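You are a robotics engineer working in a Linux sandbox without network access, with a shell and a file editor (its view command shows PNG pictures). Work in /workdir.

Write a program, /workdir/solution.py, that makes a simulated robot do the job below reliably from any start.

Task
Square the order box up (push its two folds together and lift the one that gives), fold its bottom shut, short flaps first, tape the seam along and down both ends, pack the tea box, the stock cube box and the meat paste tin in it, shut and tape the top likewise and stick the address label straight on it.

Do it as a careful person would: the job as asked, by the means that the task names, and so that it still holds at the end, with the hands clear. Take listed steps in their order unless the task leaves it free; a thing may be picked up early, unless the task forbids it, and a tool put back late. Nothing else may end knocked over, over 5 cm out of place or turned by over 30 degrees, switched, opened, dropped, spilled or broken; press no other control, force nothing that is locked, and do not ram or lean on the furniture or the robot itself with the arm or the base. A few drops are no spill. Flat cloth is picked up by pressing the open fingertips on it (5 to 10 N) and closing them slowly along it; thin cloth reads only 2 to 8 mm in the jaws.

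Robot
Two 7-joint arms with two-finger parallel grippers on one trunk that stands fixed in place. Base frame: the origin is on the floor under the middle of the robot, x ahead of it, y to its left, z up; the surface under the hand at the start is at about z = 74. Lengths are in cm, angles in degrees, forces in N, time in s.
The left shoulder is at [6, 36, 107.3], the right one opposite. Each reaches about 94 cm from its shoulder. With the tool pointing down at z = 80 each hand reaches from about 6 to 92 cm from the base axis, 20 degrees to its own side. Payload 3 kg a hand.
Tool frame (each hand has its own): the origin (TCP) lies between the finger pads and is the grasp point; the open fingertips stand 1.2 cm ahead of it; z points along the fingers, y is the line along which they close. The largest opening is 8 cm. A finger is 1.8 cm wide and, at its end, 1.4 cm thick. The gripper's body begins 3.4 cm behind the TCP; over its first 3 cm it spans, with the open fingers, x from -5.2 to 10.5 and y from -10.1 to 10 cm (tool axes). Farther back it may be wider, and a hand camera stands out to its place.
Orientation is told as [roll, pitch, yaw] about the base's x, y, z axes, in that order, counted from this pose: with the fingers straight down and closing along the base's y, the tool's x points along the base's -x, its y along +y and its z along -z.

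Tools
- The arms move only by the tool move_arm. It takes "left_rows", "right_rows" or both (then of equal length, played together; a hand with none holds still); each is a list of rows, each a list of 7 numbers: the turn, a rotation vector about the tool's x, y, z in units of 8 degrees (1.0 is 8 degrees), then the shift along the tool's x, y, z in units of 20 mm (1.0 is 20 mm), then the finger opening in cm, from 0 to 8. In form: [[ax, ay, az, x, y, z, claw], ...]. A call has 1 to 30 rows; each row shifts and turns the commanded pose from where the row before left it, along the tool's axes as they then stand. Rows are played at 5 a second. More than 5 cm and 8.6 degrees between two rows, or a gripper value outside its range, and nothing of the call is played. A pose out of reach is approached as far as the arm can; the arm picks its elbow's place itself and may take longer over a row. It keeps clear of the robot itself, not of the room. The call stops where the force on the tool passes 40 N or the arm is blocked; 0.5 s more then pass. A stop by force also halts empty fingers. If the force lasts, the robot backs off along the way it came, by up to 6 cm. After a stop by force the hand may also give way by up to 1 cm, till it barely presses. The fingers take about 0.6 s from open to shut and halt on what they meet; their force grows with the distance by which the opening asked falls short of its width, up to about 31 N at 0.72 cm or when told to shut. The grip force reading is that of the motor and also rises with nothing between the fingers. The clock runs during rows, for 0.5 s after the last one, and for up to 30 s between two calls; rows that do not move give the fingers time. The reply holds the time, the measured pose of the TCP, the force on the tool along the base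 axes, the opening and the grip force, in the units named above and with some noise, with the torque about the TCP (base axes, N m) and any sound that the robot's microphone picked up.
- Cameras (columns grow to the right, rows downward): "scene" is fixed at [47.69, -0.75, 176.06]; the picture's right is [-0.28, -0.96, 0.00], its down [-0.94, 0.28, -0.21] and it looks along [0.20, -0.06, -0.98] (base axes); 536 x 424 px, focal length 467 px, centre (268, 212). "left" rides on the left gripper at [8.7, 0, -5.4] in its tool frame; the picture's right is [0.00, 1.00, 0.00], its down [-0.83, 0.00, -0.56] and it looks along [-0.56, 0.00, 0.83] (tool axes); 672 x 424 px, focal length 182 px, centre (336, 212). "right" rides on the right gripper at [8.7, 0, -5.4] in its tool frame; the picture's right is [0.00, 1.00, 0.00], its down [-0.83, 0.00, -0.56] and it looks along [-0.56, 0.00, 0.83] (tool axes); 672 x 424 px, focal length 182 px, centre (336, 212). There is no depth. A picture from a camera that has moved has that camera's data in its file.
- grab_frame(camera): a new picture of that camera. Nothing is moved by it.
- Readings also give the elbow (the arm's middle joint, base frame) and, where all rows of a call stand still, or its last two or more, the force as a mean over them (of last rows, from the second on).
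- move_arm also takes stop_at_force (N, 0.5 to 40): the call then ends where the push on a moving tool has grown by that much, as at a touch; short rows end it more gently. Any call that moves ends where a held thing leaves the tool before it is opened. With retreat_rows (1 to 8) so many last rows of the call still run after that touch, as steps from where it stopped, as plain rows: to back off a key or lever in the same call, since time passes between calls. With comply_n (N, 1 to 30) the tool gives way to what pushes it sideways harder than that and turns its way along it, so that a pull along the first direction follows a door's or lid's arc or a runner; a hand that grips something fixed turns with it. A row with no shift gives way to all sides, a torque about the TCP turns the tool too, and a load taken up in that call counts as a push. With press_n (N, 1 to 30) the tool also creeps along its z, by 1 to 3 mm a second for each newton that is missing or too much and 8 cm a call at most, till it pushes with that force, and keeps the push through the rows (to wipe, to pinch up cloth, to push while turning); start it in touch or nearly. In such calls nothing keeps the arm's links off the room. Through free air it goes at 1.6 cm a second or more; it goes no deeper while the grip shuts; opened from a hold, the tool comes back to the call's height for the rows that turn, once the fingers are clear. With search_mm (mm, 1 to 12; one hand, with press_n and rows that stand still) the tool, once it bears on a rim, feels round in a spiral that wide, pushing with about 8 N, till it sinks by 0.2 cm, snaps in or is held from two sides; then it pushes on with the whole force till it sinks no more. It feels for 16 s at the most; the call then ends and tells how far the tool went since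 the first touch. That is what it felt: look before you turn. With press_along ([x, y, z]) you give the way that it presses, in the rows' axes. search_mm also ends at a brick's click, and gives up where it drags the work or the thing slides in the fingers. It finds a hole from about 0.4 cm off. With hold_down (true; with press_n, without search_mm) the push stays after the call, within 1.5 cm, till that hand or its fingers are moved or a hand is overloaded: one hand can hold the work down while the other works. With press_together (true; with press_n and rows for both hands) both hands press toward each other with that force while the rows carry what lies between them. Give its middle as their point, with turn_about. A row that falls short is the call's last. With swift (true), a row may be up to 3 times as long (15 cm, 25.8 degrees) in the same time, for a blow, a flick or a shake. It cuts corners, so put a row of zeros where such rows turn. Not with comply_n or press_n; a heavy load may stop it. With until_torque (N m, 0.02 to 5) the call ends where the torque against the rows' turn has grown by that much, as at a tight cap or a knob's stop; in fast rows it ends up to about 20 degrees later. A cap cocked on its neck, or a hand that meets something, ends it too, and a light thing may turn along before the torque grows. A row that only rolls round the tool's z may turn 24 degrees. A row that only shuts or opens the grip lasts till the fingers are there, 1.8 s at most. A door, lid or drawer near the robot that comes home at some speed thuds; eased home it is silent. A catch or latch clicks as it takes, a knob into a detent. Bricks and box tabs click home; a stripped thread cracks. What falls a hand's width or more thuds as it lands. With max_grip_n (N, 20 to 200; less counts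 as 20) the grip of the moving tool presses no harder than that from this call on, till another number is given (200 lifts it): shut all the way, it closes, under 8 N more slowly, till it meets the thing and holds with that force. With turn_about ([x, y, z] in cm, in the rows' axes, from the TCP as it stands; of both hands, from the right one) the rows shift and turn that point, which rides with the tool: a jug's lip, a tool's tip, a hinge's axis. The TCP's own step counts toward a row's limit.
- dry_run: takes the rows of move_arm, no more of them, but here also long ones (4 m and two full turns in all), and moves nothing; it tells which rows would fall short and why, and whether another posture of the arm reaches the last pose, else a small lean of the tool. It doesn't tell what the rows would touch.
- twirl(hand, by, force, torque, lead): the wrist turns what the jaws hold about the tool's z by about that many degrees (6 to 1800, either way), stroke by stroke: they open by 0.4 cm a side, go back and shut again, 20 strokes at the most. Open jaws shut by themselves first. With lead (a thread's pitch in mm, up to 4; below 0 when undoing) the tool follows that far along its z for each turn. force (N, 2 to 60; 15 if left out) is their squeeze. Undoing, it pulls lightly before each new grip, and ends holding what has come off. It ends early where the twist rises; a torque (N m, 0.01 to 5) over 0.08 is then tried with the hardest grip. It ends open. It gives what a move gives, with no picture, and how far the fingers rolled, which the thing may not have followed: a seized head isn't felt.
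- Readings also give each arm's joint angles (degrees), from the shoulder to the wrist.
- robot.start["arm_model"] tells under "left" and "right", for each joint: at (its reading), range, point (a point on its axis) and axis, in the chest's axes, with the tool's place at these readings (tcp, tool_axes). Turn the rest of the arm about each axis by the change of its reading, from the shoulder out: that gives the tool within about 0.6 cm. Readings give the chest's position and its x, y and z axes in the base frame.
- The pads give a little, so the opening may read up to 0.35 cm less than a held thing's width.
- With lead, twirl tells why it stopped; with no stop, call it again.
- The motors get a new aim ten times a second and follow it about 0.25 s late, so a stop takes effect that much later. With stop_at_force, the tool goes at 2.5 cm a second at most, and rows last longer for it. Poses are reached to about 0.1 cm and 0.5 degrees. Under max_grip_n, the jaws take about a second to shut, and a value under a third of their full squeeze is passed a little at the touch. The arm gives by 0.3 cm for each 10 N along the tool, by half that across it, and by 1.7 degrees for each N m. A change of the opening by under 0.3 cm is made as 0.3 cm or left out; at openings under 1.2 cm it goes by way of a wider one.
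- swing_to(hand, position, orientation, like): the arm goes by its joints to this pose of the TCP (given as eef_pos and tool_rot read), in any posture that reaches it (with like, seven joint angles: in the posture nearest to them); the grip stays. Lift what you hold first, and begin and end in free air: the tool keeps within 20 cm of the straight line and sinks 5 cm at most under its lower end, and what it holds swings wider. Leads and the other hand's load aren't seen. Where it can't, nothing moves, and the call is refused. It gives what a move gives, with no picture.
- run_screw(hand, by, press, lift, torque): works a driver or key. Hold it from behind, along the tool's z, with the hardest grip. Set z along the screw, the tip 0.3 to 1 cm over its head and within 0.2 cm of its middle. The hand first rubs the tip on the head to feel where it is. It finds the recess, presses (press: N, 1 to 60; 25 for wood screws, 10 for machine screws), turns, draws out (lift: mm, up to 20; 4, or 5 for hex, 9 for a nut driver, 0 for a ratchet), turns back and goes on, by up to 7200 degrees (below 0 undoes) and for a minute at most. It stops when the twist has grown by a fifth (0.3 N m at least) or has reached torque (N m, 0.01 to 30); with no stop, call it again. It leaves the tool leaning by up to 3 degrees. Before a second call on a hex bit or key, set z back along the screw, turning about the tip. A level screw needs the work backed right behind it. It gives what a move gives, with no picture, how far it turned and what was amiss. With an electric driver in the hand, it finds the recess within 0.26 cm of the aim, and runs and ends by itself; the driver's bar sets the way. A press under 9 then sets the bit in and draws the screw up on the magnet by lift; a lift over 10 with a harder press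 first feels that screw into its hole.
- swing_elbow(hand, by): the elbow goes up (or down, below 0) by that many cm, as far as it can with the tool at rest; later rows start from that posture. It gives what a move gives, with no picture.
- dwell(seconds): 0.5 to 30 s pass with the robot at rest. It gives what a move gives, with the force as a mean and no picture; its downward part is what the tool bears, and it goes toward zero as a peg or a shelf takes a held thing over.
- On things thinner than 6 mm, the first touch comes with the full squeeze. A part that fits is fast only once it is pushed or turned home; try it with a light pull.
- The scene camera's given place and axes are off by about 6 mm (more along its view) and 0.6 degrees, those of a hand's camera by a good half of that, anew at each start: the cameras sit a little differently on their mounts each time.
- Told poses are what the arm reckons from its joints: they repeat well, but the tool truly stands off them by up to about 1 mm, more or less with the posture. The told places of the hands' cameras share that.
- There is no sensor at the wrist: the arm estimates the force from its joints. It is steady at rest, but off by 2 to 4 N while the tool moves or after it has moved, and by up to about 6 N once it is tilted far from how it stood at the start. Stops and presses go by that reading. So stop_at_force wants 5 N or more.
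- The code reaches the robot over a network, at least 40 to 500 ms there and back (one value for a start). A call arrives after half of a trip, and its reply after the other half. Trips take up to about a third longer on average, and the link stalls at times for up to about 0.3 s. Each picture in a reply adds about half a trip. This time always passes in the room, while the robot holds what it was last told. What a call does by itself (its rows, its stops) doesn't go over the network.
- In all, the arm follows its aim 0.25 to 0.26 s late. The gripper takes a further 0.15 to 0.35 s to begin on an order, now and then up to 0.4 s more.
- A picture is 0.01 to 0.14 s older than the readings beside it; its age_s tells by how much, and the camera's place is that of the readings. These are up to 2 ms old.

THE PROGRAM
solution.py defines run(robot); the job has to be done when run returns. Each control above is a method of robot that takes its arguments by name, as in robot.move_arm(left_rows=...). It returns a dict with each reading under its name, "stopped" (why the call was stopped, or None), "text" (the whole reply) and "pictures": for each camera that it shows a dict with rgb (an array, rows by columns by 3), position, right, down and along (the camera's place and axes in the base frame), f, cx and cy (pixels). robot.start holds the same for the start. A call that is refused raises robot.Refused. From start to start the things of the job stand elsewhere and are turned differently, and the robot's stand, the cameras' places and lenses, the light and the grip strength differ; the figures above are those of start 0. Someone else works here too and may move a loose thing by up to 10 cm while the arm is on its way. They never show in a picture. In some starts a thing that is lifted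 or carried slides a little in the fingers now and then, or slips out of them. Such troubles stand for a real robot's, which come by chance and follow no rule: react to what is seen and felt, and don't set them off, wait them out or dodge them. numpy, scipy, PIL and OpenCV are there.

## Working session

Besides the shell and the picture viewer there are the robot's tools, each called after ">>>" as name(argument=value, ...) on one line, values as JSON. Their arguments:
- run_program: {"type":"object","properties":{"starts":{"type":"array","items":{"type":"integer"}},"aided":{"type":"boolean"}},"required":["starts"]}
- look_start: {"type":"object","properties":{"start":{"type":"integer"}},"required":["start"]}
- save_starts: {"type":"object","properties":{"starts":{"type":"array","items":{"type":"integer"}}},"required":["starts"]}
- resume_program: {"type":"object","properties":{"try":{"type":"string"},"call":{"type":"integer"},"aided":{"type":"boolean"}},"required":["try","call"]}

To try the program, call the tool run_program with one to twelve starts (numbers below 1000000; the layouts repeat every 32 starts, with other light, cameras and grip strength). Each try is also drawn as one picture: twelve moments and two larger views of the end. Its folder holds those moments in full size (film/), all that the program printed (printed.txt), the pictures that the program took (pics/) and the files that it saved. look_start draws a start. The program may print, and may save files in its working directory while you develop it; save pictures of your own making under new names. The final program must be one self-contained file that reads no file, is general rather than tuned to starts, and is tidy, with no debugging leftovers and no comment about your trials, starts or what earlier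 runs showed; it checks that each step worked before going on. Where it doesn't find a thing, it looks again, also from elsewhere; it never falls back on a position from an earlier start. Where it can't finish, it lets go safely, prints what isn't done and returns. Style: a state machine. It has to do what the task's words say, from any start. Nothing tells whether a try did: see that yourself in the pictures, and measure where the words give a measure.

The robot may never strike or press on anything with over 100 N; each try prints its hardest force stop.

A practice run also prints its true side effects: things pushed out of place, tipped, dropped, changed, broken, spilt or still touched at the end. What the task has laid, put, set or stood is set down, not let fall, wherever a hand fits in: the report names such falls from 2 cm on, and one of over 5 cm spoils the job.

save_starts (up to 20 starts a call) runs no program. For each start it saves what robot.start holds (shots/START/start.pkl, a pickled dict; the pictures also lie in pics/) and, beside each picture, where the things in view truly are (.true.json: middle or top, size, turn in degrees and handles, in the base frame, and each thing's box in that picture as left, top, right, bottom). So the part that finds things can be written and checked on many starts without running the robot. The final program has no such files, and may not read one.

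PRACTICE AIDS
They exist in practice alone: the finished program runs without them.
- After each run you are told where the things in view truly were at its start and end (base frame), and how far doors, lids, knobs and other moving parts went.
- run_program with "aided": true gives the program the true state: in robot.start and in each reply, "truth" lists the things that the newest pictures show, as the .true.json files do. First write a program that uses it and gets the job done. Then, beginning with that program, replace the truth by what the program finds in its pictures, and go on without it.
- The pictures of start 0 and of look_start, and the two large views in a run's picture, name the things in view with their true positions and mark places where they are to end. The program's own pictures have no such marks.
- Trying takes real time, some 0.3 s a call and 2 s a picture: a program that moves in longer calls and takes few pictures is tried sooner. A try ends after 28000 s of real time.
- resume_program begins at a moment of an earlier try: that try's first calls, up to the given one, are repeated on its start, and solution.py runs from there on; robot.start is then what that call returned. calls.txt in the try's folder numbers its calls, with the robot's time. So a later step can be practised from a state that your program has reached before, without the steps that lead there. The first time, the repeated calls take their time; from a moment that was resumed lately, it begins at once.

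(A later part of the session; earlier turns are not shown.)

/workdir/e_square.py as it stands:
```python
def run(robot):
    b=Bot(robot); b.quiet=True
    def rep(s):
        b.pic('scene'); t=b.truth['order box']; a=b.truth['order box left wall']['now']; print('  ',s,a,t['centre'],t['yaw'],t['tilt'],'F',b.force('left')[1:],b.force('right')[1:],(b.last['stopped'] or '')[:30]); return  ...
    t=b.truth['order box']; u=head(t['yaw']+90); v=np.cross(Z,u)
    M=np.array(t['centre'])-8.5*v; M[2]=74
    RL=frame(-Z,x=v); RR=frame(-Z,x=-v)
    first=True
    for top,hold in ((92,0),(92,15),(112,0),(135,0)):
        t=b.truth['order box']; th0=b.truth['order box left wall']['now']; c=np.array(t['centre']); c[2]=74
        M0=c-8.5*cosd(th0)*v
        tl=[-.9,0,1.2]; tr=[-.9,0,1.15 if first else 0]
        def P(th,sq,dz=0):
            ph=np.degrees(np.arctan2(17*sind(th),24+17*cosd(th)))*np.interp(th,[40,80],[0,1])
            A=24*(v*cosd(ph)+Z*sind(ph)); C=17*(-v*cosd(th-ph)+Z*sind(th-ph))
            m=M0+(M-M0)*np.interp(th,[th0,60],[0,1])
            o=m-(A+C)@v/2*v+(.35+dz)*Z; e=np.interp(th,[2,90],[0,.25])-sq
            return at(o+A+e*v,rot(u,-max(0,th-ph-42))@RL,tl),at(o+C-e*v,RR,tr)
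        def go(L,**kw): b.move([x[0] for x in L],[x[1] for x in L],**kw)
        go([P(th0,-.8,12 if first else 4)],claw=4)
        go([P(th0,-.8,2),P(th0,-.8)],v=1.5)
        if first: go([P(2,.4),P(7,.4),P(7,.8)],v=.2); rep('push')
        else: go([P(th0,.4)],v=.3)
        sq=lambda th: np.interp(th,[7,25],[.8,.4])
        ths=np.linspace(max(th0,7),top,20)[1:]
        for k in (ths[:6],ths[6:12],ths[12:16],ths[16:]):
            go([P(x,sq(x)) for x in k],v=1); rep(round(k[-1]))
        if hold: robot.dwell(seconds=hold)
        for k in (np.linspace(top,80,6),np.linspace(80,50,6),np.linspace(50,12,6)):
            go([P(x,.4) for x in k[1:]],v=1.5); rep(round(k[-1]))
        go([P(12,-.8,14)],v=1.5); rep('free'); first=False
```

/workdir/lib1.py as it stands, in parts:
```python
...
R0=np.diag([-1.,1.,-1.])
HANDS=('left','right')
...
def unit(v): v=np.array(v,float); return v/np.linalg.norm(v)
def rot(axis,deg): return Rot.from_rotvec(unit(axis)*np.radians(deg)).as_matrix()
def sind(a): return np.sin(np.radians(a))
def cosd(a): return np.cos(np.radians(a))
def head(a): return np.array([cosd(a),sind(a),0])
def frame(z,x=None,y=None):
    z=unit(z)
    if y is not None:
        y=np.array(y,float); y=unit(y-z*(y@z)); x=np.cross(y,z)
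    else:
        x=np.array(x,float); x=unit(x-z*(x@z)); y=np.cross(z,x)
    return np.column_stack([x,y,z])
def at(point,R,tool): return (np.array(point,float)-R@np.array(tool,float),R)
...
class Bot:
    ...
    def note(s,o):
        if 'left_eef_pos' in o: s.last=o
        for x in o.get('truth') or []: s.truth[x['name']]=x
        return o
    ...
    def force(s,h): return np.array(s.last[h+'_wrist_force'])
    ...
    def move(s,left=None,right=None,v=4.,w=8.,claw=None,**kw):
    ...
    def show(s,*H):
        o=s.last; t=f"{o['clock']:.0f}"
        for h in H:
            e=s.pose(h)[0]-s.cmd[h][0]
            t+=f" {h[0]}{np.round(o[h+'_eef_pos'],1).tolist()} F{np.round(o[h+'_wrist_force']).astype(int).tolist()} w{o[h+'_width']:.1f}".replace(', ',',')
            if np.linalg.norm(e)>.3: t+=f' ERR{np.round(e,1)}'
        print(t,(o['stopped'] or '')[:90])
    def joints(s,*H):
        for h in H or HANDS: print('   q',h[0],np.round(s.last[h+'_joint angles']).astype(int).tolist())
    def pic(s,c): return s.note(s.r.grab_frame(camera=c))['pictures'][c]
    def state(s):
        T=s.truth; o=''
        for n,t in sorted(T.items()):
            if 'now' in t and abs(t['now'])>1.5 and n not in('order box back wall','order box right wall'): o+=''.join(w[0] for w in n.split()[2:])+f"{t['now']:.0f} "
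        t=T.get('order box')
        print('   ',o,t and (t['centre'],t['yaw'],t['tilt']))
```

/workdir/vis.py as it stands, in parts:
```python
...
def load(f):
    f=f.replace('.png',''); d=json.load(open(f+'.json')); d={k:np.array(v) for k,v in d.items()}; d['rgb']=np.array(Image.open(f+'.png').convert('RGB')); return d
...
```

>>> run_program(starts=[2], aided=true)

```text
start 2: the program ran to its end; ended at 115 s after 78 calls; force stops 0; side effects: none; picture: runs/016_start2/film.png
truly, at the start (base frame, cm): order box middle [66.0, 3.9, 74.2], turned -78.0 degrees; tea box middle [62.3, 26.2, 76.0], turned -25.0 degrees; order box inside top [61.6, 3.0, 82.8], turned -78.0 degrees; stock cube box middle [71.2, -34.9, 75.4], turned -179.0 degrees; meat paste tin middle [55.9, -30.9, 75.9], turned -151.0 degrees; address label middle [80.3, 27.4, 81.5], turned -104.0 degrees; order box left wall middle [65.3, 7.3, 74.9], turned to 2.0 degrees (shut 90.0, open 0.0); order box left bottom flap middle [56.5, 5.5, 74.9], turned to 0.0 degrees (shut 90.0, open 0.0); order box left top flap middle [74.1, 9.1, 74.9], turned to 0.0 degrees (shut 90.0, open 0.0); order box back bottom flap middle [60.2, -14.7, 75.2], turned to 0.0 degrees (shut 90.0, open 0.0); order box right bottom flap middle [61.3, -18.0, 74.5], turned to -0.0 degrees (shut 90.0, open 0.0); label feeder middle [82.8, 26.7, 77.7], turned -104.0 degrees; order box back wall middle [69.4, -12.8, 75.2], turned to 178.0 degrees (shut 90.0, open 0.0); order box front bottom flap middle [56.8, 2.0, 74.2], turned to 0.0 degrees (shut 90.0, open 0.0); order box right wall middle [70.1, -16.2, 74.5], turned to 2.0 degrees (shut 90.0, open 0.0); order box front top flap middle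 [75.2, 5.7, 74.2], turned to 0.0 degrees (shut 90.0, open 0.0)
truly, at the end (base frame, cm): order box middle [65.2, 7.7, 74.2], turned -78.0 degrees; tea box middle [62.3, 26.2, 76.0], turned -25.0 degrees; order box inside top [60.8, 6.7, 82.8], turned -78.0 degrees; stock cube box middle [71.2, -34.9, 75.4], turned -179.0 degrees; meat paste tin middle [55.9, -30.9, 75.9], turned -151.0 degrees; address label middle [80.3, 27.4, 81.5], turned -104.0 degrees; order box left wall middle [64.4, 11.2, 76.1], turned to 10.3 degrees (shut 90.0, open 0.0); order box left top flap middle [73.2, 13.1, 76.1], turned to 0.2 degrees (shut 90.0, open 0.0); order box left bottom flap middle [55.6, 9.4, 76.1], turned to 0.2 degrees (shut 90.0, open 0.0); order box right wall middle [69.5, -12.3, 75.7], turned to 10.3 degrees (shut 90.0, open 0.0); order box front top flap middle [74.3, 9.6, 74.2], turned to 0.0 degrees (shut 90.0, open 0.0); order box front bottom flap middle [56.0, 5.7, 74.2], turned to 0.0 degrees (shut 90.0, open 0.0); order box back wall middle [68.7, -8.7, 77.6], turned to 169.7 degrees (shut 90.0, open 0.0); order box right top flap middle [78.2, -10.4, 75.7], turned to 0.0 degrees (shut 90.0, open 0.0); order box right bottom flap middle [60.7, -14.2, 75.7], turned to 0.0 degrees (shut 90.0, open 0.0); order box back top flap middle [77.8, -6.7, 77.6], turned to 0.2 degrees (shut 90.0, open 0.0)
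truly, parts that move: order box left wall turns from 90 (shut) to 0 (open) degrees: 2 at the start, 2 to 135 on the way, 10.3 at the end; order box left bottom flap turns from 90 (shut) to 0 (open) degrees: 0 at the start, 0 to 0.3 on the way, 0.2 at the end; order box left top flap turns from 90 (shut) to 0 (open) degrees: 0 at the start, 0 to 0.2 on the way, 0.2 at the end; order box back bottom flap turns from 90 (shut) to 0 (open) degrees: 0 at the start, 0 to 0.2 on the way, 0.2 at the end; order box right bottom flap turns from 90 (shut) to 0 (open) degrees: -0 at the start, -0 to -0 on the way, 0 at the end; order box back wall turns from 90 (shut) to 0 (open) degrees: 178 at the start, 45 to 178 on the way, 169.7 at the end; order box front bottom flap turns from 90 (shut) to 0 (open) degrees: 0 at the start, 0 to 0 on the way, 0 at the end; order box right wall turns from 90 (shut) to 0 (open) degrees: 2 at the start, 2 to 135 on the way, 10.3 at the end
   push 7.0 [66.0, 3.9, 74.2] -78.0 0 F [17.  4.] [-16.6   1.5] 
   34 34.2 [66.3, 2.5, 74.2] -78.0 0 F [8.3 3.3] [-7.6  2.4] 
   61 61.3 [66.6, 1.1, 76.8] -78.0 13 F [ 5.7 -0.8] [-8.1  3.2] 
   79 80.4 [66.6, 1.1, 80.3] -78.0 31 F [ 3.3 -0.5] [-6.9  4.2] 
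   92 94.2 [66.7, 0.3, 81.3] -78.0 37 F [3.1 0.4] [-4.4  1.6] 
   80 82.4 [66.6, 1.1, 80.6] -78.0 32 F [3.1 2.6] [-3.2  5.9] 
   50 51.7 [66.5, 1.3, 75.3] -78.0 5 F [6.  0.7] [-5.4  7.2] 
   12 12.2 [66.0, 3.7, 74.2] -78.0 0 F [8.2 1.9] [-11.9   1.9] 
   free 22.9 [66.0, 3.6, 74.2] -78.0 0 F [-0.6 -0.6] [-0.1  0. ] 
   45 47.2 [66.5, 1.7, 74.6] -78.0 2 F [9.  0.4] [-7.6  5.1] 
   67 70.3 [66.6, 0.9, 77.9] -78.0 18 F [ 2.6 -0.2] [-4.5  1.9] 
   81 85.3 [66.6, 0.9, 80.6] -78.0 33 F [ 1.7 -0.4] [-3.5  0.2] 
   92 95.4 [66.7, 0.1, 81.3] -78.0 36 F [ 1.3 -0.5] [-2.8 -0.5] 
   80 83.8 [66.6, 1.0, 80.6] -78.0 32 F [2.4 1.3] [-1.5  2.8] 
   50 54.3 [66.5, 1.2, 75.2] -78.0 5 F [ 1.8 -0.2] [-2.5  5.7] 
   12 21.3 [66.0, 3.9, 74.2] -78.0 0 F [3.2 1.8] [-6.8  4.3] 
   free 26.0 [66.0, 3.8, 74.2] -78.0 0 F [-0.3 -0.4] [-0.2 -1.3] 
   53 57.0 [66.5, 1.3, 75.7] -78.0 7 F [ 2.3 -0.6] [-4.6  1.7] 
   80 84.5 [66.6, 0.9, 80.5] -78.0 32 F [ 0.8 -1.2] [-2.7 -0.1] 
   98 101.9 [66.9, -0.5, 81.7] -78.0 38 F [ 0.2 -1.1] [-1.6 -1.2] 
   112 115.3 [67.2, -1.8, 82.3] -78.0 41 F [-0.3 -0.3] [-3.3 -2.3] 
   80 83.6 [66.6, 1.0, 80.5] -78.0 32 F [1.9 0.8] [-0.6  2.7] 
   50 53.7 [66.5, 1.3, 75.1] -78.0 5 F [1.  0.7] [-2.5  7. ] 
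   12 22.7 [66.0, 4.2, 74.2] -78.0 0 F [2.5 0.8] [-4.4  4.1] 
   free 27.0 [66.0, 4.1, 74.2] -78.0 0 F [-1.2 -0.6] [-0.5 -0.4] 
   61 65.4 [66.6, 0.9, 76.9] -78.0 13 F [1.8 0.2] [-2.7  1.4] 
   95 99.0 [66.9, -0.3, 81.4] -78.0 37 F [ 0.5 -0.9] [-4.9 -1.6] 
   118 121.1 [67.3, -2.4, 82.4] -78.0 43 F [ 0.7 -0.6] [-3.1 -0.9] 
   135 135.0 [67.8, -4.1, 82.7] -78.0 45 F [10.2 -1.3] [-11.2   0.1] 
   >> heard: thud
   80 71.3 [66.2, 2.5, 74.2] -78.0 0 F [-1.1  1. ] [-1.6  1.4] 
   50 28.8 [65.8, 4.6, 74.2] -78.0 0 F [-0.2  2.2] [-1.2  1.5] 
   12 2.0 [65.3, 7.5, 74.2] -78.0 0 F [-4.9 10. ] [0.2 1.7] 
   free 10.3 [65.2, 7.7, 74.2] -78.0 0 F [-0.6  0. ] [-0.9  0.1]
```

```bash
cd /workdir; python3 - <<'EOF'
s=open('e_square.py').read()
s=s.replace("((92,0),(92,15),(112,0),(135,0))","((92,0),(112,0),(130,0),(130,20))")
s=s.replace("""        for k in (np.linspace(top,80,6),np.linspace(80,50,6),np.linspace(50,12,6)):
            go([P(x,.4) for x in k[1:]],v=1.5); rep(round(k[-1]))
        go([P(12,-.8,14)],v=1.5); rep('free'); first=False""","""        x=top
        while x>25:
            go([P(x-5,-.1),P(x-10,-.3),P(x-15,-.5)],v=1); x-=15
            if rep(x)>x+8: break
        p=P(x,-2); go([p,P(x,-2,10)],v=1.5); rep('free'); robot.dwell(seconds=8); rep('later'); first=False""")
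s=s.replace("for k in (ths[:6],ths[6:12],ths[12:16],ths[16:]):","for k in (ths,):")
s=s.replace("np.interp(th,[40,80],[0,1])","np.interp(th,[max(40,th0),max(80,th0+20)],[0,1])").replace("np.interp(th,[th0,60],[0,1])","np.interp(th,[th0,th0+40],[0,1])")
s=s.replace("rot(u,-max(0,th-ph-42))","rot(u,-min(max(0,th-ph-42),30+ph))")
open('e_square.py','w').write(s)
EOF
cat lib1.py e_square.py > solution.py
```

```text
(no output)
```

>>> run_program(starts=[2], aided=true)

```text
start 2: the program ran to its end; ended at 166 s after 91 calls; force stops 0; side effects: none; picture: runs/017_start2/film.png
truly, at the start (base frame, cm): order box middle [66.0, 3.9, 74.2], turned -78.0 degrees; tea box middle [62.3, 26.2, 76.0], turned -25.0 degrees; order box inside top [61.6, 3.0, 82.8], turned -78.0 degrees; stock cube box middle [71.2, -34.9, 75.4], turned -179.0 degrees; meat paste tin middle [55.9, -30.9, 75.9], turned -151.0 degrees; address label middle [80.3, 27.4, 81.5], turned -104.0 degrees; order box left wall middle [65.3, 7.3, 74.9], turned to 2.0 degrees (shut 90.0, open 0.0); order box left bottom flap middle [56.5, 5.5, 74.9], turned to 0.0 degrees (shut 90.0, open 0.0); order box left top flap middle [74.1, 9.1, 74.9], turned to 0.0 degrees (shut 90.0, open 0.0); order box back bottom flap middle [60.2, -14.7, 75.2], turned to 0.0 degrees (shut 90.0, open 0.0); order box right bottom flap middle [61.3, -18.0, 74.5], turned to -0.0 degrees (shut 90.0, open 0.0); label feeder middle [82.8, 26.7, 77.7], turned -104.0 degrees; order box back wall middle [69.4, -12.8, 75.2], turned to 178.0 degrees (shut 90.0, open 0.0); order box front bottom flap middle [56.8, 2.0, 74.2], turned to 0.0 degrees (shut 90.0, open 0.0); order box right wall middle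 [70.1, -16.2, 74.5], turned to 2.0 degrees (shut 90.0, open 0.0); order box front top flap middle [75.2, 5.7, 74.2], turned to 0.0 degrees (shut 90.0, open 0.0)
truly, at the end (base frame, cm): order box middle [65.0, 9.6, 74.2], turned -78.0 degrees; tea box middle [62.2, 26.5, 76.0], turned -24.0 degrees; order box inside top [60.7, 8.6, 82.8], turned -78.0 degrees; stock cube box middle [71.2, -34.9, 75.4], turned -179.0 degrees; meat paste tin middle [55.9, -30.9, 75.9], turned -151.0 degrees; address label middle [80.3, 27.4, 81.5], turned -104.0 degrees; order box left wall middle [64.3, 13.1, 75.8], turned to 8.4 degrees (shut 90.0, open 0.0); order box left bottom flap middle [55.5, 11.2, 75.8], turned to 0.1 degrees (shut 90.0, open 0.0); order box left top flap middle [73.1, 15.0, 75.8], turned to 0.2 degrees (shut 90.0, open 0.0); order box front bottom flap middle [55.9, 7.6, 74.2], turned to 0.1 degrees (shut 90.0, open 0.0); order box front top flap middle [74.2, 11.5, 74.2], turned to 0.0 degrees (shut 90.0, open 0.0); order box right wall middle [69.3, -10.4, 75.4], turned to 8.4 degrees (shut 90.0, open 0.0); label feeder middle [82.8, 26.7, 77.7], turned -104.0 degrees; order box back wall middle [68.5, -6.9, 77.0], turned to 171.6 degrees (shut 90.0, open 0.0); order box right bottom flap middle [60.5, -12.3, 75.4], turned to -0.0 degrees (shut 90.0, open 0.0); order box right top flap middle [78.1, -8.5, 75.4], turned to -0.0 degrees (shut 90.0, open 0.0)
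truly, parts that move: order box left wall turns from 90 (shut) to 0 (open) degrees: 2 at the start, 2 to 133 on the way, 8.4 at the end; order box left bottom flap turns from 90 (shut) to 0 (open) degrees: 0 at the start, 0 to 0.4 on the way, 0.1 at the end; order box left top flap turns from 90 (shut) to 0 (open) degrees: 0 at the start, 0 to 0.4 on the way, 0.2 at the end; order box back bottom flap turns from 90 (shut) to 0 (open) degrees: 0 at the start, 0 to 0.4 on the way, 0.4 at the end; order box right bottom flap turns from 90 (shut) to 0 (open) degrees: -0 at the start, -0 to 0.1 on the way, -0 at the end; order box back wall turns from 90 (shut) to 0 (open) degrees: 178 at the start, 47 to 178 on the way, 171.6 at the end; order box front bottom flap turns from 90 (shut) to 0 (open) degrees: 0 at the start, 0 to 0.1 on the way, 0.1 at the end; order box right wall turns from 90 (shut) to 0 (open) degrees: 2 at the start, 2 to 133 on the way, 8.4 at the end
   push 7.0 [66.1, 3.9, 74.2] -79.0 0 F [16.3  4.2] [-15.2   1.1] 
   92 94.1 [66.8, 0.2, 81.3] -79.0 36 F [4.8 0.9] [-6.   2.1] 
   77 72.2 [66.5, 1.6, 80.2] -79.0 27 F [-0.2  0.3] [-0.8  1.6] 
   62 26.8 [66.4, 1.9, 74.2] -78.0 0 F [0.1 0.7] [0.1 1.8] 
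   47 26.8 [66.4, 1.9, 74.2] -78.0 0 F [-1.2  1. ] [0.4 1.9] 
   32 26.8 [66.4, 1.9, 74.2] -78.0 0 F [-0.9  1.1] [-0.7  4.1] 
   17 15.2 [66.4, 2.0, 74.2] -78.0 0 F [-0.6  0.3] [-0.9  1.5] 
   free 15.2 [66.4, 2.0, 74.2] -78.0 0 F [-0.1  0.4] [-0.5  1.2] 
   later 15.2 [66.4, 2.0, 74.2] -78.0 0 F [-0.1  0.4] [-0.5  1.2] 
   112 114.9 [67.1, -1.8, 82.3] -78.0 42 F [ 1.6 -1.4] [-3.2 -0.1] 
   97 92.7 [66.7, 0.6, 81.5] -78.0 38 F [1.4 0.8] [-0.3  1.7] 
   82 58.0 [66.1, 3.3, 76.3] -78.0 10 F [-0.6  0.7] [-1.   0.2] 
   67 43.5 [66.0, 3.7, 74.2] -78.0 0 F [-0.6  0. ] [-1.1  1. ] 
   52 43.5 [66.0, 3.7, 74.2] -78.0 0 F [0.9 0.8] [0.  0.3] 
   37 2.0 [65.9, 4.2, 74.2] -78.0 0 F [-2.2  8.7] [0.2 1.4] 
   22 2.0 [65.8, 4.6, 74.2] -78.0 0 F [-2.1  8.6] [0.9 1.2] 
   free 4.0 [65.4, 6.2, 74.2] -78.0 0 F [-0.4  0.4] [-0.4  0. ] 
   later 4.0 [65.4, 6.2, 74.2] -78.0 0 F [-0.4  0.4] [-0.4  0. ] 
   130 133.0 [67.7, -3.8, 82.7] -78.0 45 F [ 1.  -1.4] [-2.  -0.6] 
   115 111.6 [67.1, -1.2, 82.3] -78.0 43 F [ 0.3 -0.4] [-0.8  1.3] 
   100 96.1 [66.8, 0.2, 81.6] -78.0 39 F [0.5 0.3] [-0.3  0.8] 
   85 62.4 [66.1, 3.3, 74.2] -78.0 0 F [-1.3  0.5] [0.6 2.2] 
   70 62.4 [66.1, 3.3, 74.2] -78.0 0 F [-0.6  0.8] [0.1 1.5] 
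   55 58.5 [66.1, 3.3, 74.2] -78.0 0 F [-1.4 -1.1] [0.1 0.9] 
   40 25.3 [66.2, 3.1, 74.2] -78.0 0 F [-3.5 13.7] [0.1 1.7] 
   25 23.7 [66.2, 3.6, 75.1] -78.0 5 F [-1.  -0.3] [-1.   3.3] 
   free 28.2 [66.1, 3.6, 74.2] -78.0 0 F [-0.5  0.5] [-2.1 -0.7] 
   later 28.2 [66.1, 3.6, 74.2] -78.0 0 F [-0.5  0.5] [-2.1 -0.7] 
   130 58.0 [65.8, 6.0, 74.2] -78.0 0 F [ 0.5 -1.3] [-3.2  1.7] 
   115 58.0 [65.8, 6.0, 74.2] -78.0 0 F [-1.7 -0.3] [-0.2  2.4] 
   100 58.0 [65.8, 6.0, 74.2] -78.0 0 F [-0.4  0.7] [-0.7  0.4] 
   85 58.0 [65.8, 6.0, 74.2] -78.0 0 F [-1.2  0.9] [-0.2  0.2] 
   70 57.5 [65.8, 6.0, 74.2] -78.0 0 F [0.2 0.5] [1.8 0.7] 
   55 37.9 [65.8, 6.0, 74.2] -78.0 0 F [-0.4  0.8] [-0.2  0.3] 
   40 2.0 [65.7, 6.8, 74.2] -78.0 0 F [-4.  11.3] [-0.8  2.4] 
   25 2.0 [65.4, 8.1, 74.2] -78.0 0 F [-4.8  9.3] [0.1 2.6] 
   free 8.4 [65.0, 9.6, 74.2] -78.0 0 F [-0.1  0.1] [-1.1 -0.4] 
   later 8.4 [65.0, 9.6, 74.2] -78.0 0 F [-0.1  0.1] [-1.1 -0.4]
```

```bash
cd /workdir; cat > st1.py <<'EOF'
def rep(b,s):
    b.pic('scene'); print('  ',s,'t%.0f'%b.last['clock'],'F',np.round(b.force('left')).astype(int),np.round(b.force('right')).astype(int),(b.last['stopped'] or '')[:30],end=''); b.state()
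def both(b,L,**kw): return b.move([x[0] for x in L],[x[1] for x in L],**kw)
def square(b):
    t=b.truth['order box']; u=head(t['yaw']+90); v=np.cross(Z,u)
    M=np.array(t['centre'])-8.5*v; M[2]=74
    RL=frame(-Z,x=v); RR=frame(-Z,x=-v)
    tl=[-.9,0,1.2]; tr=[-.9,0,1.0]
    level=lambda th: np.degrees(np.arctan2(17*sind(th),24+17*cosd(th)))
    def P(th,sq,dz=0,ph=None,lean=None,shift=0):
        if ph is None: ph=level(th)*np.interp(th,[40,80],[0,1])
        if lean is None: lean=max(0,th-ph-42)
        A=24*(v*cosd(ph)+Z*sind(ph)); C=17*(-v*cosd(th-ph)+Z*sind(th-ph))
        o=M-shift*v-(A+C)@v/2*v+(.35+dz)*Z; e=np.interp(th,[2,90],[0,.25])-sq
        w=th-ph-lean; back=max(0,4.3*sind(w)-5.8*cosd(w))/sind(th-ph)
        return at(o+A+(e+back)*v,rot(u,-lean)@RL,tl),at(o+C-e*v,RR,tr)
    both(b,[P(2,-.8,12)],claw=4)
    both(b,[P(2,-.8,2),P(2,-.8)],v=1.5)
    both(b,[P(2,.4),P(7,.4),P(7,.9)],v=.2); rep(b,'push')
    both(b,[P(x,np.interp(x,[7,25],[.9,.4])) for x in np.linspace(7,131,22)[1:]],v=1.2); rep(b,'over')
    both(b,[P(120,.4),P(110,.4),P(103,.4,ph=30,shift=1),P(98,.4,ph=20,lean=36,shift=2),P(92,.4,ph=10,lean=30,shift=3),P(86,.4,ph=4,lean=20,shift=3),P(80,.4,ph=0,lean=10,shift=3)],v=1.2); rep(b,'down')
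    both(b,[P(80,-2,ph=0,lean=10,shift=3),P(80,-3,3,ph=0,lean=0,shift=3)],v=.5); rep(b,'free')
    b.move([(b.cmd['left'][0]+14*Z,RL)],[(b.cmd['right'][0]+2*Z-3*v,RR)]); rep(b,'up')
EOF
cat > e.py <<'EOF'
def run(robot):
    b=Bot(robot); b.quiet=True
    square(b)
    t=b.truth['order box']; u=head(t['yaw']+90); v=np.cross(Z,u); th=b.truth['order box left wall']['now']
    c=np.array(t['centre']); c[2]=74
    M=c-8.85*cosd(th)*v
    TILT=35; H=9.5
    def K(m,roll,gap,uu=u):
        vv=np.cross(Z,uu); out=[]
        for s in (1,-1):
            R=rot(vv,roll)@frame(-s*vv*cosd(TILT)-Z*sind(TILT),x=s*vv)
            out.append(at(m+s*(12.35+gap)*vv,R,[-.9,0,1.2]))
        return out
    both(b,[K(M+22*Z,-45,6)],claw=5); b.joints()
    both(b,[K(M+(H-1)*Z,-45,5)],v=2); rep(b,'beside'); b.joints()
    both(b,[K(M+(H-1)*Z,-45,2),K(M+H*Z,-45,0)],v=.5); rep(b,'touch')
    both(b,[K(M+H*Z,-45,-.5)],v=.5); rep(b,'clamp')
    both(b,[K(M+18*Z,-45,-.5)],v=1.5); rep(b,'lift')
    both(b,[K(M+18*Z,a,-.5,X) for a in range(-45,46,6)],v=1.5); rep(b,'turned'); b.joints()
    both(b,[K(M+13.7*Z,45,-.5,X)],v=.7); rep(b,'stood')
    both(b,[K(M+13.7*Z,45,3,X)],v=.3); rep(b,'released')
    both(b,[K(M+33*Z,45,6,X)]); rep(b,'up')
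EOF
cat lib1.py st1.py e.py > solution.py
```

```text
(no output)
```

>>> run_program(starts=[2], aided=true)

```text
start 2: the program ran to its end; ended at 50 s after 30 calls; force stops 0; side effects: none; picture: runs/018_start2/film.png
truly, at the start (base frame, cm): order box middle [66.0, 3.9, 74.2], turned -78.0 degrees; tea box middle [62.3, 26.2, 76.0], turned -25.0 degrees; order box inside top [61.6, 3.0, 82.8], turned -78.0 degrees; stock cube box middle [71.2, -34.9, 75.4], turned -179.0 degrees; meat paste tin middle [55.9, -30.9, 75.9], turned -151.0 degrees; address label middle [80.3, 27.4, 81.5], turned -104.0 degrees; order box left wall middle [65.3, 7.3, 74.9], turned to 2.0 degrees (shut 90.0, open 0.0); order box left bottom flap middle [56.5, 5.5, 74.9], turned to 0.0 degrees (shut 90.0, open 0.0); order box left top flap middle [74.1, 9.1, 74.9], turned to 0.0 degrees (shut 90.0, open 0.0); order box back bottom flap middle [60.2, -14.7, 75.2], turned to 0.0 degrees (shut 90.0, open 0.0); order box right bottom flap middle [61.3, -18.0, 74.5], turned to -0.0 degrees (shut 90.0, open 0.0); label feeder middle [82.8, 26.7, 77.7], turned -104.0 degrees; order box back wall middle [69.4, -12.8, 75.2], turned to 178.0 degrees (shut 90.0, open 0.0); order box front bottom flap middle [56.8, 2.0, 74.2], turned to 0.0 degrees (shut 90.0, open 0.0); order box right wall middle [70.1, -16.2, 74.5], turned to 2.0 degrees (shut 90.0, open 0.0); order box front top flap middle [75.2, 5.7, 74.2], turned to 0.0 degrees (shut 90.0, open 0.0)
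truly, at the end (base frame, cm): order box middle [62.8, 0.9, 74.2], turned -95.0 degrees; tea box middle [62.3, 26.2, 76.0], turned -25.0 degrees; order box inside top [58.3, 1.3, 82.9], turned -95.0 degrees; stock cube box middle [71.2, -34.9, 75.4], turned -179.0 degrees; meat paste tin middle [55.9, -30.9, 75.9], turned -151.0 degrees; address label middle [80.3, 27.4, 81.5], turned -104.0 degrees; order box left top flap middle [72.2, 6.3, 80.5], turned to 1.5 degrees (shut 90.0, open 0.0); order box left wall middle [63.3, 7.1, 80.6], turned to 45.8 degrees (shut 90.0, open 0.0); order box back top flap middle [71.2, -11.6, 86.9], turned to -1.2 degrees (shut 90.0, open 0.0); order box back wall middle [61.8, -10.9, 86.8], turned to 134.2 degrees (shut 90.0, open 0.0); order box right top flap middle [70.3, -17.7, 80.4], turned to 1.3 degrees (shut 90.0, open 0.0); order box left bottom flap middle [54.3, 7.9, 80.6], turned to 0.0 degrees (shut 90.0, open 0.0); order box right wall middle [61.3, -17.1, 80.3], turned to 45.8 degrees (shut 90.0, open 0.0); order box back bottom flap middle [52.5, -10.1, 86.7], turned to 0.0 degrees (shut 90.0, open 0.0); order box front top flap middle [72.2, 0.2, 74.2], turned to -0.3 degrees (shut 90.0, open 0.0); order box right bottom flap middle [52.4, -16.3, 80.3], turned to -0.0 degrees (shut 90.0, open 0.0)
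truly, parts that move: order box left wall turns from 90 (shut) to 0 (open) degrees: 2 at the start, 2 to 133.3 on the way, 45.8 at the end; order box left bottom flap turns from 90 (shut) to 0 (open) degrees: 0 at the start, 0 to 0 on the way, 0 at the end; order box left top flap turns from 90 (shut) to 0 (open) degrees: 0 at the start, 0 to 3.6 on the way, 1.5 at the end; order box back bottom flap turns from 90 (shut) to 0 (open) degrees: 0 at the start, 0 to 0 on the way, 0 at the end; order box right bottom flap turns from 90 (shut) to 0 (open) degrees: -0 at the start, -0 to -0 on the way, -0 at the end; order box back wall turns from 90 (shut) to 0 (open) degrees: 178 at the start, 46.7 to 178 on the way, 134.2 at the end; order box front bottom flap turns from 90 (shut) to 0 (open) degrees: 0 at the start, 0 to 0.1 on the way, 0.1 at the end; order box right wall turns from 90 (shut) to 0 (open) degrees: 2 at the start, 2 to 133.3 on the way, 45.8 at the end
   push t10 F [-6 19  4] [  4 -19   2]     lw7  ([66.1, 3.9, 74.2], -78.0, 0)
   over t18 F [0 3 2] [ 1 -3  4]     lw133  ([67.6, -3.7, 82.8], -78.0, 46)
   down t23 F [0 2 2] [ 2 -4 10]     lw84  ([68.3, -6.8, 74.2], -78.0, 0)
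   free t26 F [0 0 0] [-1 -2  0]     lw65  ([68.3, -6.8, 74.2], -78.0, 0)
   up t28 F [1 0 0] [2 0 0]     lw65  ([68.3, -6.8, 74.2], -78.0, 0)
   q l [-48, 72, 82, 131, 28, -28, -150]
   q r [-46, 41, 46, 104, 52, 51, -172]
   beside t33 F [1 1 0] [4 0 2]     lw65  ([68.3, -6.8, 74.2], -78.0, 0)
   q l [-43, 88, 69, 124, 5, -30, -145]
   q r [-41, 57, 42, 100, 50, 44, -182]
   touch t36 F [0 5 1] [ 6 -4  1]     lw86  ([69.1, -9.8, 74.2], -74.0, 0)
   clamp t36 F [1 3 0] [ 5 -2  2]     lw69  ([69.8, -9.2, 76.9], -70.0, 13)
   lift t38 F [0 3 0] [5 0 1]     lw68  ([69.3, -8.0, 77.0], -70.0, 13)
   turned t43 F [2 2 2] [3 1 0]     ltf4 lw60  ([62.6, -3.0, 75.2], -95.0, 5)
   q l [-16, 61, 46, 77, 27, 70, -63]
   q r [-25, 52, 29, 80, 34, 88, -77]
   stood t45 F [1 0 2] [4 1 2]     ltf3 lw38  ([62.8, 1.0, 75.1], -95.0, 4)
   released t48 F [ 2 -1  0] [2 2 2]     lw46  ([62.8, 0.9, 74.2], -95.0, 0)
   up t50 F [2 0 0] [3 0 1]     lw46  ([62.8, 0.9, 74.2], -95.0, 0)
```

```bash
cd /workdir; python3 - <<'EOF'
import pickle,numpy as np,json
s=pickle.load(open('shots/2/start.pkl','rb'))
print(s.keys()); print(json.dumps(s['arm_model'])[:2500])
for k in range(32):
    s=pickle.load(open(f'shots/{k}/start.pkl','rb'))
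    T={}
    for c in ('scene','left','right'):
        d=json.load(open(f'shots/{k}/pics/000_{c}.true.json'))
        for x in (d if isinstance(d,list) else d.get('things',d)): T[x['name']]=x
    t=T['order box']; a=np.radians(t['yaw']+90); u=np.array([np.cos(a),np.sin(a)]); v=np.array([-u[1],u[0]]); M=np.array(t['centre'][:2])-8.5*v
    o=f"{k:2d} M{M.round(0)} a{t['yaw']+90:3.0f}"
    for n in ('tea box','label feeder','stock cube box','meat paste tin','red tape gun','order box leaflet'):
        if n in T: d=np.array(T[n]['centre'][:2])-M; o+=f" {n.split()[-1 if 'leaf' in n else 0][:4]}({d@u:3.0f},{d@v:3.0f})"
    print(o)
EOF
```

```text
dict_keys(['stopped', 'text', 'clock', 'left_eef_pos', 'left_tool_rot', 'left_wrist_force', 'left_torque', 'left_width', 'left_grasp_force', 'left_joint angles', 'left_elbow', 'right_eef_pos', 'right_tool_rot', 'right_wrist_force', 'right_torque', 'right_width', 'right_grasp_force', 'right_joint angles', 'right_elbow', 'chest position', 'chest axes', 'pictures', 'arm_model'])
{"left": {"at": [10.49, 6.03, 4.62, 114.99, -0.58, 59.02, 15.37], "range": [[-164.0, 164.0], [-99.0, 99.0], [-164.0, 164.0], [6.0, 174.0], [-164.0, 164.0], [-33.0, 179.0], [-209.0, 119.0]], "point": [[6.0, 36.0, 0.0], [6.0, 36.0, 0.0], [9.26, 35.4, 31.43], [17.18, 33.25, 30.56], [53.04, 23.48, 17.86], [53.04, 23.48, 17.86], [61.52, 21.15, 7.16]], "axis": [[0.0, 0.0, -1.0], [0.182, 0.9833, 0.0], [-0.1032, 0.0191, -0.9945], [0.2602, 0.9655, -0.0085], [-0.8266, 0.2273, 0.5149], [0.2652, 0.9642, 0.0001], [0.0001, -0.0002, 1.0]], "slides": [false, false, false, false, false, false, false], "tcp": [61.52, 21.15, -2.84], "tool_axes": [[-1.0, 0.0003, 0.0001], [0.0003, 1.0, 0.0002], [-0.0001, 0.0002, -1.0]]}, "right": {"at": [9.4, 1.36, 4.6, 114.51, -0.17, 64.18, 14.08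], "range": [[-164.0, 164.0], [-99.0, 99.0], [-164.0, 164.0], [6.0, 174.0], [-164.0, 164.0], [-33.0, 179.0], [-209.0, 119.0]], "point": [[6.0, -36.0, 0.0], [6.0, -36.0, 0.0], [6.74, -35.88, 31.59], [14.74, -33.88, 31.4], [51.76, -24.64, 22.07], [51.76, -24.64, 22.07], [60.29, -22.51, 11.36]], "axis": [[0.0, 0.0, 1.0], [-0.1633, 0.9866, 0.0], [0.0234, 0.0039, 0.9997], [-0.2418, 0.9703, 0.0019], [0.8729, 0.2183, -0.4363], [-0.243, 0.97, -0.0008], [-0.0005, -0.001, -1.0]], "slides": [false, false, false, false, false, false, false], "tcp": [60.28, -22.52, 1.36], "tool_axes": [[-1.0, 0.0003, 0.0005], [0.0003, 1.0, -0.001], [-0.0005, -0.001, -1.0]]}}
 0 M[ 66. -11.] a -7 tea(-19, 23) labe(-12, 38) stoc( 10,-28) meat( -1,-29)
 1 M[73. -5.] a -3 tea( -2, 26) labe( -6, 40) stoc( 11,-25) meat(-10,-25) red( 14,-40)
 2 M[68. -4.] a 12 tea(  1, 31) labe( 21, 27) stoc( -3,-31) meat(-17,-23)Traceback (most recent call last):
  File "<stdin>", line 10, in <module>
KeyError: 'order box'
```

```bash
cd /workdir; cat > lay.py <<'EOF'
import pickle,numpy as np,json
def layout(k):
    T={}
    for c in ('scene','left','right'):
        d=json.load(open(f'/workdir/shots/{k}/pics/000_{c}.true.json'))
        for x in (d if isinstance(d,list) else d.get('things',d)): T[x['name']]=x
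    if 'order box' in T: t=T['order box']; a=t['yaw']+90; c=np.array(t['centre'][:2]); off=-8.5
    else:
        t=T['order box left wall']; a=np.degrees(np.arctan2(-t['axis'][1],-t['axis'][0])); c=np.array(t['centre'][:2]); off=-12
    r=np.radians(a); u=np.array([np.cos(r),np.sin(r)]); v=np.array([-u[1],u[0]])
    return T,c+off*v,a,u,v
if __name__=='__main__':
  for k in range(32):
    T,M,a,u,v=layout(k)
    o=f"{k:2d} M({M[0]:.0f},{M[1]:3.0f}) a{a:3.0f}"
    for n in ('tea box','label feeder','stock cube box','meat paste tin','red tape gun','order box leaflet'):
        if n in T: d=np.array(T[n]['centre'][:2])-M; o+=f" {n.split()[-1 if 'leaf' in n else 0][:2]}({d@u:3.0f},{d@v:3.0f})"
    print(o)
EOF
python3 lay.py
```

```text
 0 M(66,-11) a -7 te(-19, 23) la(-12, 38) st( 10,-28) me( -1,-29)
 1 M(73, -5) a -3 te( -2, 26) la( -6, 40) st( 11,-25) me(-10,-25) re( 14,-40)
 2 M(68, -4) a 12 te(  1, 31) la( 21, 27) st( -3,-31) me(-17,-23)
 3 M(60,-14) a  6 te( -1, 34) la( 27, 27) st(  8,-24) me( -8,-28) re(  2,-46)
 4 M(62,-17) a 13 te( -2, 30) la( 21, 30) st(  1,-24) me(-18,-22) re( -6,-40)
 5 M(72, -5) a  9 te( 12, 45) la(  7, 29) st(  7,-27) me( -9,-26) re(  4,-42)
 6 M(63,  1) a -4 te(-13, 43) la(  9, 40) st(  1,-29) me( -8,-23) le( 32, -4)
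 7 M(71,-17) a  7 te(  4, 26) st( -8,-24) me(-18,-17)
 8 M(74,-19) a  0 te( -9, 29) la(  9, 37) st(  8,-25) me( -8,-25)
 9 M(69, -2) a  3 te( -3, 28) la( 16, 35) st( 10,-25) me(-10,-24) re( -0,-38)
10 M(64, -9) a  0 te( -3, 31) la(  9, 37) st(  2,-28) me( -8,-27) re(  3,-41)
11 M(63,-12) a -1 te( -2, 40) la( 14, 33) st(  8,-24) me( -7,-26)
12 M(57,-21) a  5 te(  1, 31) la( 10, 43) st(  6,-26) me( -4,-25) re( 10,-44)
13 M(68,  1) a  0 te(-13, 42) la(  9, 37) st( 12,-25) me( -9,-28)
14 M(66,  5) a -2 te( -1, 29) la( 14, 31) st( 15,-26) me(  4,-27)
15 M(74, -4) a  0 te( 16, 25) la(  9, 37) st( 11,-25) me(  0,-27) re(  3,-41)
16 M(73,-22) a 15 te( -6, 38) la( 19, 34) st(-23,  1) me(-25, -8) re(-10,-34)
17 M(61,-22) a -4 te( -4, 36) la( 17, 38) st(  4,-24) me( 21,-19) re(  6,-42)
18 M(68,-11) a  5 te(  0, 28) la( 25, 36) st( 10,-25) me( -3,-23) re(  4,-44)
19 M(74, -9) a -0 te( -8, 41) la(  9, 37) st(  5,-26) me( -7,-26)
20 M(68,-20) a 10 te( -4, 34) la( 19, 35) st(-15,-25) me(-20, -8)
21 M(68, -4) a  0 te( -9, 40) la(  9, 37) st( -4,-25) me(-15,-27) re(  3,-41)
22 M(66, -9) a  6 te( 15, 26) la(  8, 41) st( -6,-28) me( 10,-28) re( -2,-44)
23 M(67,-20) a  7 te(-11, 30) la( 12, 30) st(  2,-27) me(-12,-28) re( -5,-44)
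24 M(62, -3) a 12 te( -1, 35) la( 16, 35) st( -8,-26) me(-17,-26) re( -2,-47)
25 M(64,-14) a -0 te(  3, 25) la(  9, 37) st(  9,-25) me( -9,-28) re(  3,-41)
26 M(64, -4) a -0 te( -7, 30) la(  9, 37) st(  2,-28) me( -8,-25)
27 M(66,-10) a 18 te( 14, 32) la( 28, 22) st(  6,-29) me( -9,-24)
28 M(68,-12) a-11 te(-14, 36) la(  7, 36) st(  9,-25) me( -5,-29) re( 13,-43)
29 M(72,-11) a  0 te(-13, 33) la( -1, 31) st(  2,-25) me( -6,-23) re(  6,-43)
30 M(60, -9) a-14 te(-15, 39) la( 13, 34) st( 17,-22) me( -2,-28)
31 M(64,  2) a  6 te( -8, 35) la( 11, 30) st(-11,-33) me(  9,-32) re( -2,-48)
```

```bash
cd /workdir; cat > e.py <<'EOF'
def run(robot):
    b=Bot(robot); b.quiet=True; b.pic('scene'); b.pic('left')
    t=b.truth['order box']; u=head(t['yaw']+90); v=np.cross(Z,u); th=b.truth['order box left wall']['now']
    c=np.array(t['centre']); c[2]=74
    M=c-8.85*cosd(th)*v
    TILT=15; H=10.5; R1=-35
    def K(m,roll,gap,uu=u):
        vv=np.cross(Z,uu); out=[]
        for s in (1,-1):
            R=rot(vv,roll)@frame(-s*vv*cosd(TILT)-Z*sind(TILT),x=Z)
            out.append(at(m+s*(12.35+gap)*vv,R,[.9,0,1.2]))
        return out
    o=robot.dry_run(left_rows=[[0,0,5,0,0,-5,4]]); print(o.keys(),o['text'])
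    b.move([(b.cmd['left'][0]+12*Z,b.cmd['left'][1])],[(b.cmd['right'][0]+12*Z,b.cmd['right'][1])]); b.joints()
    for h,(p,R) in zip(HANDS,K(M+26*Z,R1,6)):
        o=b.note(robot.swing_to(hand=h,position=p.tolist(),orientation=Rot.from_matrix(R@R0).as_euler('xyz',degrees=True).tolist())); b.cmd[h]=(p,R); b.show(h)
    b.joints()
    both(b,[K(M+(H-1)*Z,R1,5)],v=2,claw=5); rep(b,'beside'); b.joints()
    both(b,[K(M+(H-1)*Z,R1,2),K(M+H*Z,R1,0)],v=.5); rep(b,'touch')
    both(b,[K(M+H*Z,R1,-.5)],v=.5); rep(b,'clamp')
    both(b,[K(M+20*Z,R1,-.5)],v=1.5); rep(b,'lift')
    both(b,[K(M+20*Z,a,-.5,X) for a in range(R1,R1+91,6)],v=1.5); rep(b,'turned'); b.joints()
    both(b,[K(M+13.7*Z,R1+90,-.5,X)],v=.7); rep(b,'stood')
    both(b,[K(M+13.7*Z,R1+90,3,X)],v=.3); rep(b,'released')
    both(b,[K(M+33*Z,R1+90,6,X)]); rep(b,'up')
EOF
cat lib1.py st1.py e.py > solution.py; sed -n 8,16p runs/018_start2/calls.txt
```

```text
8 22.9 s move_arm
9 23.0 s grab_frame
10 26.2 s move_arm
11 26.4 s grab_frame
12 27.8 s move_arm
13 27.9 s grab_frame
14 30.6 s move_arm
15 32.6 s move_arm
16 32.7 s grab_frame
```

>>> resume_program(try="runs/018_start2", call=12, aided=true)

```text
start 2: the program ran to its end; ended at 56 s after 22 calls; force stops 0; side effects: none; picture: runs/019_start2/film.png
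truly, at the start (base frame, cm): order box middle [66.0, 3.9, 74.2], turned -78.0 degrees; tea box middle [62.3, 26.2, 76.0], turned -25.0 degrees; order box inside top [61.6, 3.0, 82.8], turned -78.0 degrees; stock cube box middle [71.2, -34.9, 75.4], turned -179.0 degrees; meat paste tin middle [55.9, -30.9, 75.9], turned -151.0 degrees; address label middle [80.3, 27.4, 81.5], turned -104.0 degrees; order box left wall middle [65.3, 7.3, 74.9], turned to 2.0 degrees (shut 90.0, open 0.0); order box left bottom flap middle [56.5, 5.5, 74.9], turned to 0.0 degrees (shut 90.0, open 0.0); order box left top flap middle [74.1, 9.1, 74.9], turned to 0.0 degrees (shut 90.0, open 0.0); order box back bottom flap middle [60.2, -14.7, 75.2], turned to 0.0 degrees (shut 90.0, open 0.0); order box right bottom flap middle [61.3, -18.0, 74.5], turned to -0.0 degrees (shut 90.0, open 0.0); label feeder middle [82.8, 26.7, 77.7], turned -104.0 degrees; order box back wall middle [69.4, -12.8, 75.2], turned to 178.0 degrees (shut 90.0, open 0.0); order box front bottom flap middle [56.8, 2.0, 74.2], turned to 0.0 degrees (shut 90.0, open 0.0); order box right wall middle [70.1, -16.2, 74.5], turned to 2.0 degrees (shut 90.0, open 0.0); order box front top flap middle [75.2, 5.7, 74.2], turned to 0.0 degrees (shut 90.0, open 0.0)
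truly, at the end (base frame, cm): order box middle [58.6, -10.3, 87.6], turned -91.0 degrees; tea box middle [62.3, 26.2, 76.0], turned -25.0 degrees; order box inside top [67.3, -10.4, 92.1], turned -91.0 degrees; stock cube box middle [71.2, -34.9, 75.4], turned -179.0 degrees; meat paste tin middle [55.9, -30.9, 75.9], turned -151.0 degrees; address label middle [80.3, 27.4, 81.5], turned -104.0 degrees; order box left bottom flap middle [67.4, 1.8, 96.6], turned to 0.0 degrees (shut 90.0, open 0.0); order box right bottom flap middle [67.1, -22.6, 96.6], turned to -0.0 degrees (shut 90.0, open 0.0); order box left wall middle [67.4, 1.8, 87.6], turned to 90.0 degrees (shut 90.0, open 0.0); order box right wall middle [67.1, -22.6, 87.6], turned to 90.0 degrees (shut 90.0, open 0.0); order box back bottom flap middle [75.9, -10.5, 97.0], turned to 0.0 degrees (shut 90.0, open 0.0); order box front bottom flap middle [58.6, -10.3, 97.0], turned to 0.0 degrees (shut 90.0, open 0.0); order box back wall middle [76.0, -10.5, 87.6], turned to 90.0 degrees (shut 90.0, open 0.0); order box left top flap middle [67.4, 1.8, 78.7], turned to 0.0 degrees (shut 90.0, open 0.0); order box right top flap middle [67.1, -22.6, 78.7], turned to -0.0 degrees (shut 90.0, open 0.0); order box back top flap middle [75.9, -10.5, 78.3], turned to 0.4 degrees (shut 90.0, open 0.0)
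truly, parts that move: order box left wall turns from 90 (shut) to 0 (open) degrees: 2 at the start, 2 to 133.3 on the way, 90 at the end; order box left bottom flap turns from 90 (shut) to 0 (open) degrees: 0 at the start, 0 to 0 on the way, 0 at the end; order box left top flap turns from 90 (shut) to 0 (open) degrees: 0 at the start, 0 to 0 on the way, 0 at the end; order box back bottom flap turns from 90 (shut) to 0 (open) degrees: 0 at the start, 0 to 0 on the way, 0 at the end; order box right bottom flap turns from 90 (shut) to 0 (open) degrees: -0 at the start, -0 to -0 on the way, -0 at the end; order box back wall turns from 90 (shut) to 0 (open) degrees: 178 at the start, 46.7 to 178 on the way, 90 at the end; order box front bottom flap turns from 90 (shut) to 0 (open) degrees: 0 at the start, 0 to 0 on the way, 0 at the end; order box right wall turns from 90 (shut) to 0 (open) degrees: 2 at the start, 2 to 133.3 on the way, 90 at the end
dict_keys(['stopped', 'text', 'every row is in reach', 'truth', 'pictures']) every row is in reach
   q l [20, 14, 2, 104, -1, 62, -56]
   q r [-5, 22, 15, 86, -6, 72, -92]
33 l[65.2,9.0,99.5] F[1,0,0] w4.0 
36 r[73.5,-29.7,99.6] F[5,1,1] w4.0 
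   q l [-12, 21, 27, 121, 105, 52, 0]
   q r [-21, 42, 12, 85, 64, 90, 17]
   beside t38 F [1 1 1] [4 1 3]     lw65  ([68.3, -6.8, 74.2], -78.0, 0)
   q l [-9, 44, 25, 112, 107, 52, -17]
   q r [-18, 60, 10, 78, 64, 86, 7]
   touch t41 F [-1  6  0] [ 6 -4  5]     lw83  ([68.8, -9.1, 74.2], -77.0, 0)
   clamp t42 F [-3 12  1] [ 6 -9  6]     lw88  ([69.1, -10.0, 74.2], -77.0, 0)
   lift t44 F [ 0  8 -2] [ 6 -6 -1]     lw90  ([69.2, -10.4, 83.5], -78.0, 1)
   turned t49 F [2 9 0] [ 6 -8  2]     lw90  ([58.7, -10.3, 94.0], -91.0, 91)
   q l [-4, 48, 20, 89, 72, 75, 104]
   q r [-15, 45, 9, 90, 65, 94, 100]
   stood t51 F [2 9 0] [ 4 -8  6]     lw91  ([58.7, -10.4, 87.7], -91.0, 90)
   released t54 F [ 1 -1  0] [5 2 2]     lw90  ([58.6, -10.3, 87.6], -91.0, 90)
   up t56 F [1 0 0] [4 2 1]     lw90  ([58.6, -10.3, 87.6], -91.0, 90)
```

```bash
cd /workdir; tail -3 runs/019_start2/calls.txt; cat >> st1.py <<'EOF'
def swing(b,h,pose,like=None):
    p,R=pose; kw={'like':like} if like else {}
    o=b.note(b.r.swing_to(hand=h,position=p.tolist(),orientation=Rot.from_matrix(R@R0).as_euler('xyz',degrees=True).tolist(),**kw)); b.cmd[h]=(p,R)
    if o['stopped']: b.show(h)
def standing(b):
    """centre on the table, direction to the left wall"""
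    for c in ('scene','left','right'): b.pic(c)
    T=b.truth; t=T['order box']; e=head(t['yaw']+180); l=np.array(T['order box left wall']['centre']); r=np.array(T['order box right wall']['centre'])
    M=(l+r)/2; M[2]=74; return M,unit((l-r)*[1,1,0])
EOF
cat > e.py <<'EOF'
def run(robot):
    b=Bot(robot); b.quiet=True
    M,e=standing(b); f=np.cross(e,Z); print(M,e)
    HS=18.25
    def S(a,r,gap=0,up=0):
        out=[]
        for s in (1,-1):
            o=s*e; R=rot(np.cross(Z,o),12)@frame(-Z,x=-f*cosd(28)+o*sind(28))
            ty=-np.sign(R[:,1]@o)
            d=Z*cosd(a)-o*sind(a); n=o*cosd(a)+Z*sind(a)
            w=np.interp(a,[70,100],[5.4,4.0])
            out.append(at(M+HS*Z+12*o+r*d+(.35+gap)*n+up*Z-2*f,R,[0,ty*w,1.2]))
        return out
    for h,p in zip(HANDS,S(0,6,2,7)): swing(b,h,p)
    b.joints()
    both(b,[S(0,6,2)],claw=8,v=2); rep(b,'beside')
    both(b,[S(0,6,0)]+[S(a,6-a/90) for a in (10,20,30)],v=1); rep(b,30)
    both(b,[S(a,6-a/90) for a in range(40,91,10)],v=1); rep(b,90)
    both(b,[S(a,5) for a in (80,70,60,50,40,30,20)],v=1); rep(b,'back')
    both(b,[S(a,5) for a in range(30,91,10)]+[S(100,4.8),S(110,4.5)],v=1); rep(b,110)
    both(b,[S(120,4.2),S(130,4)],v=1); rep(b,130)
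    both(b,[S(a,4.5) for a in range(120,29,-10)],v=1); rep(b,'back')
    both(b,[S(30,4.5,0,10)],v=3); rep(b,'up'); b.pic('left'); b.pic('right')
EOF
cat lib1.py st1.py e.py > solution.py
```

```text
32 54.4 s grab_frame
33 56.0 s move_arm
34 56.1 s grab_frame
```

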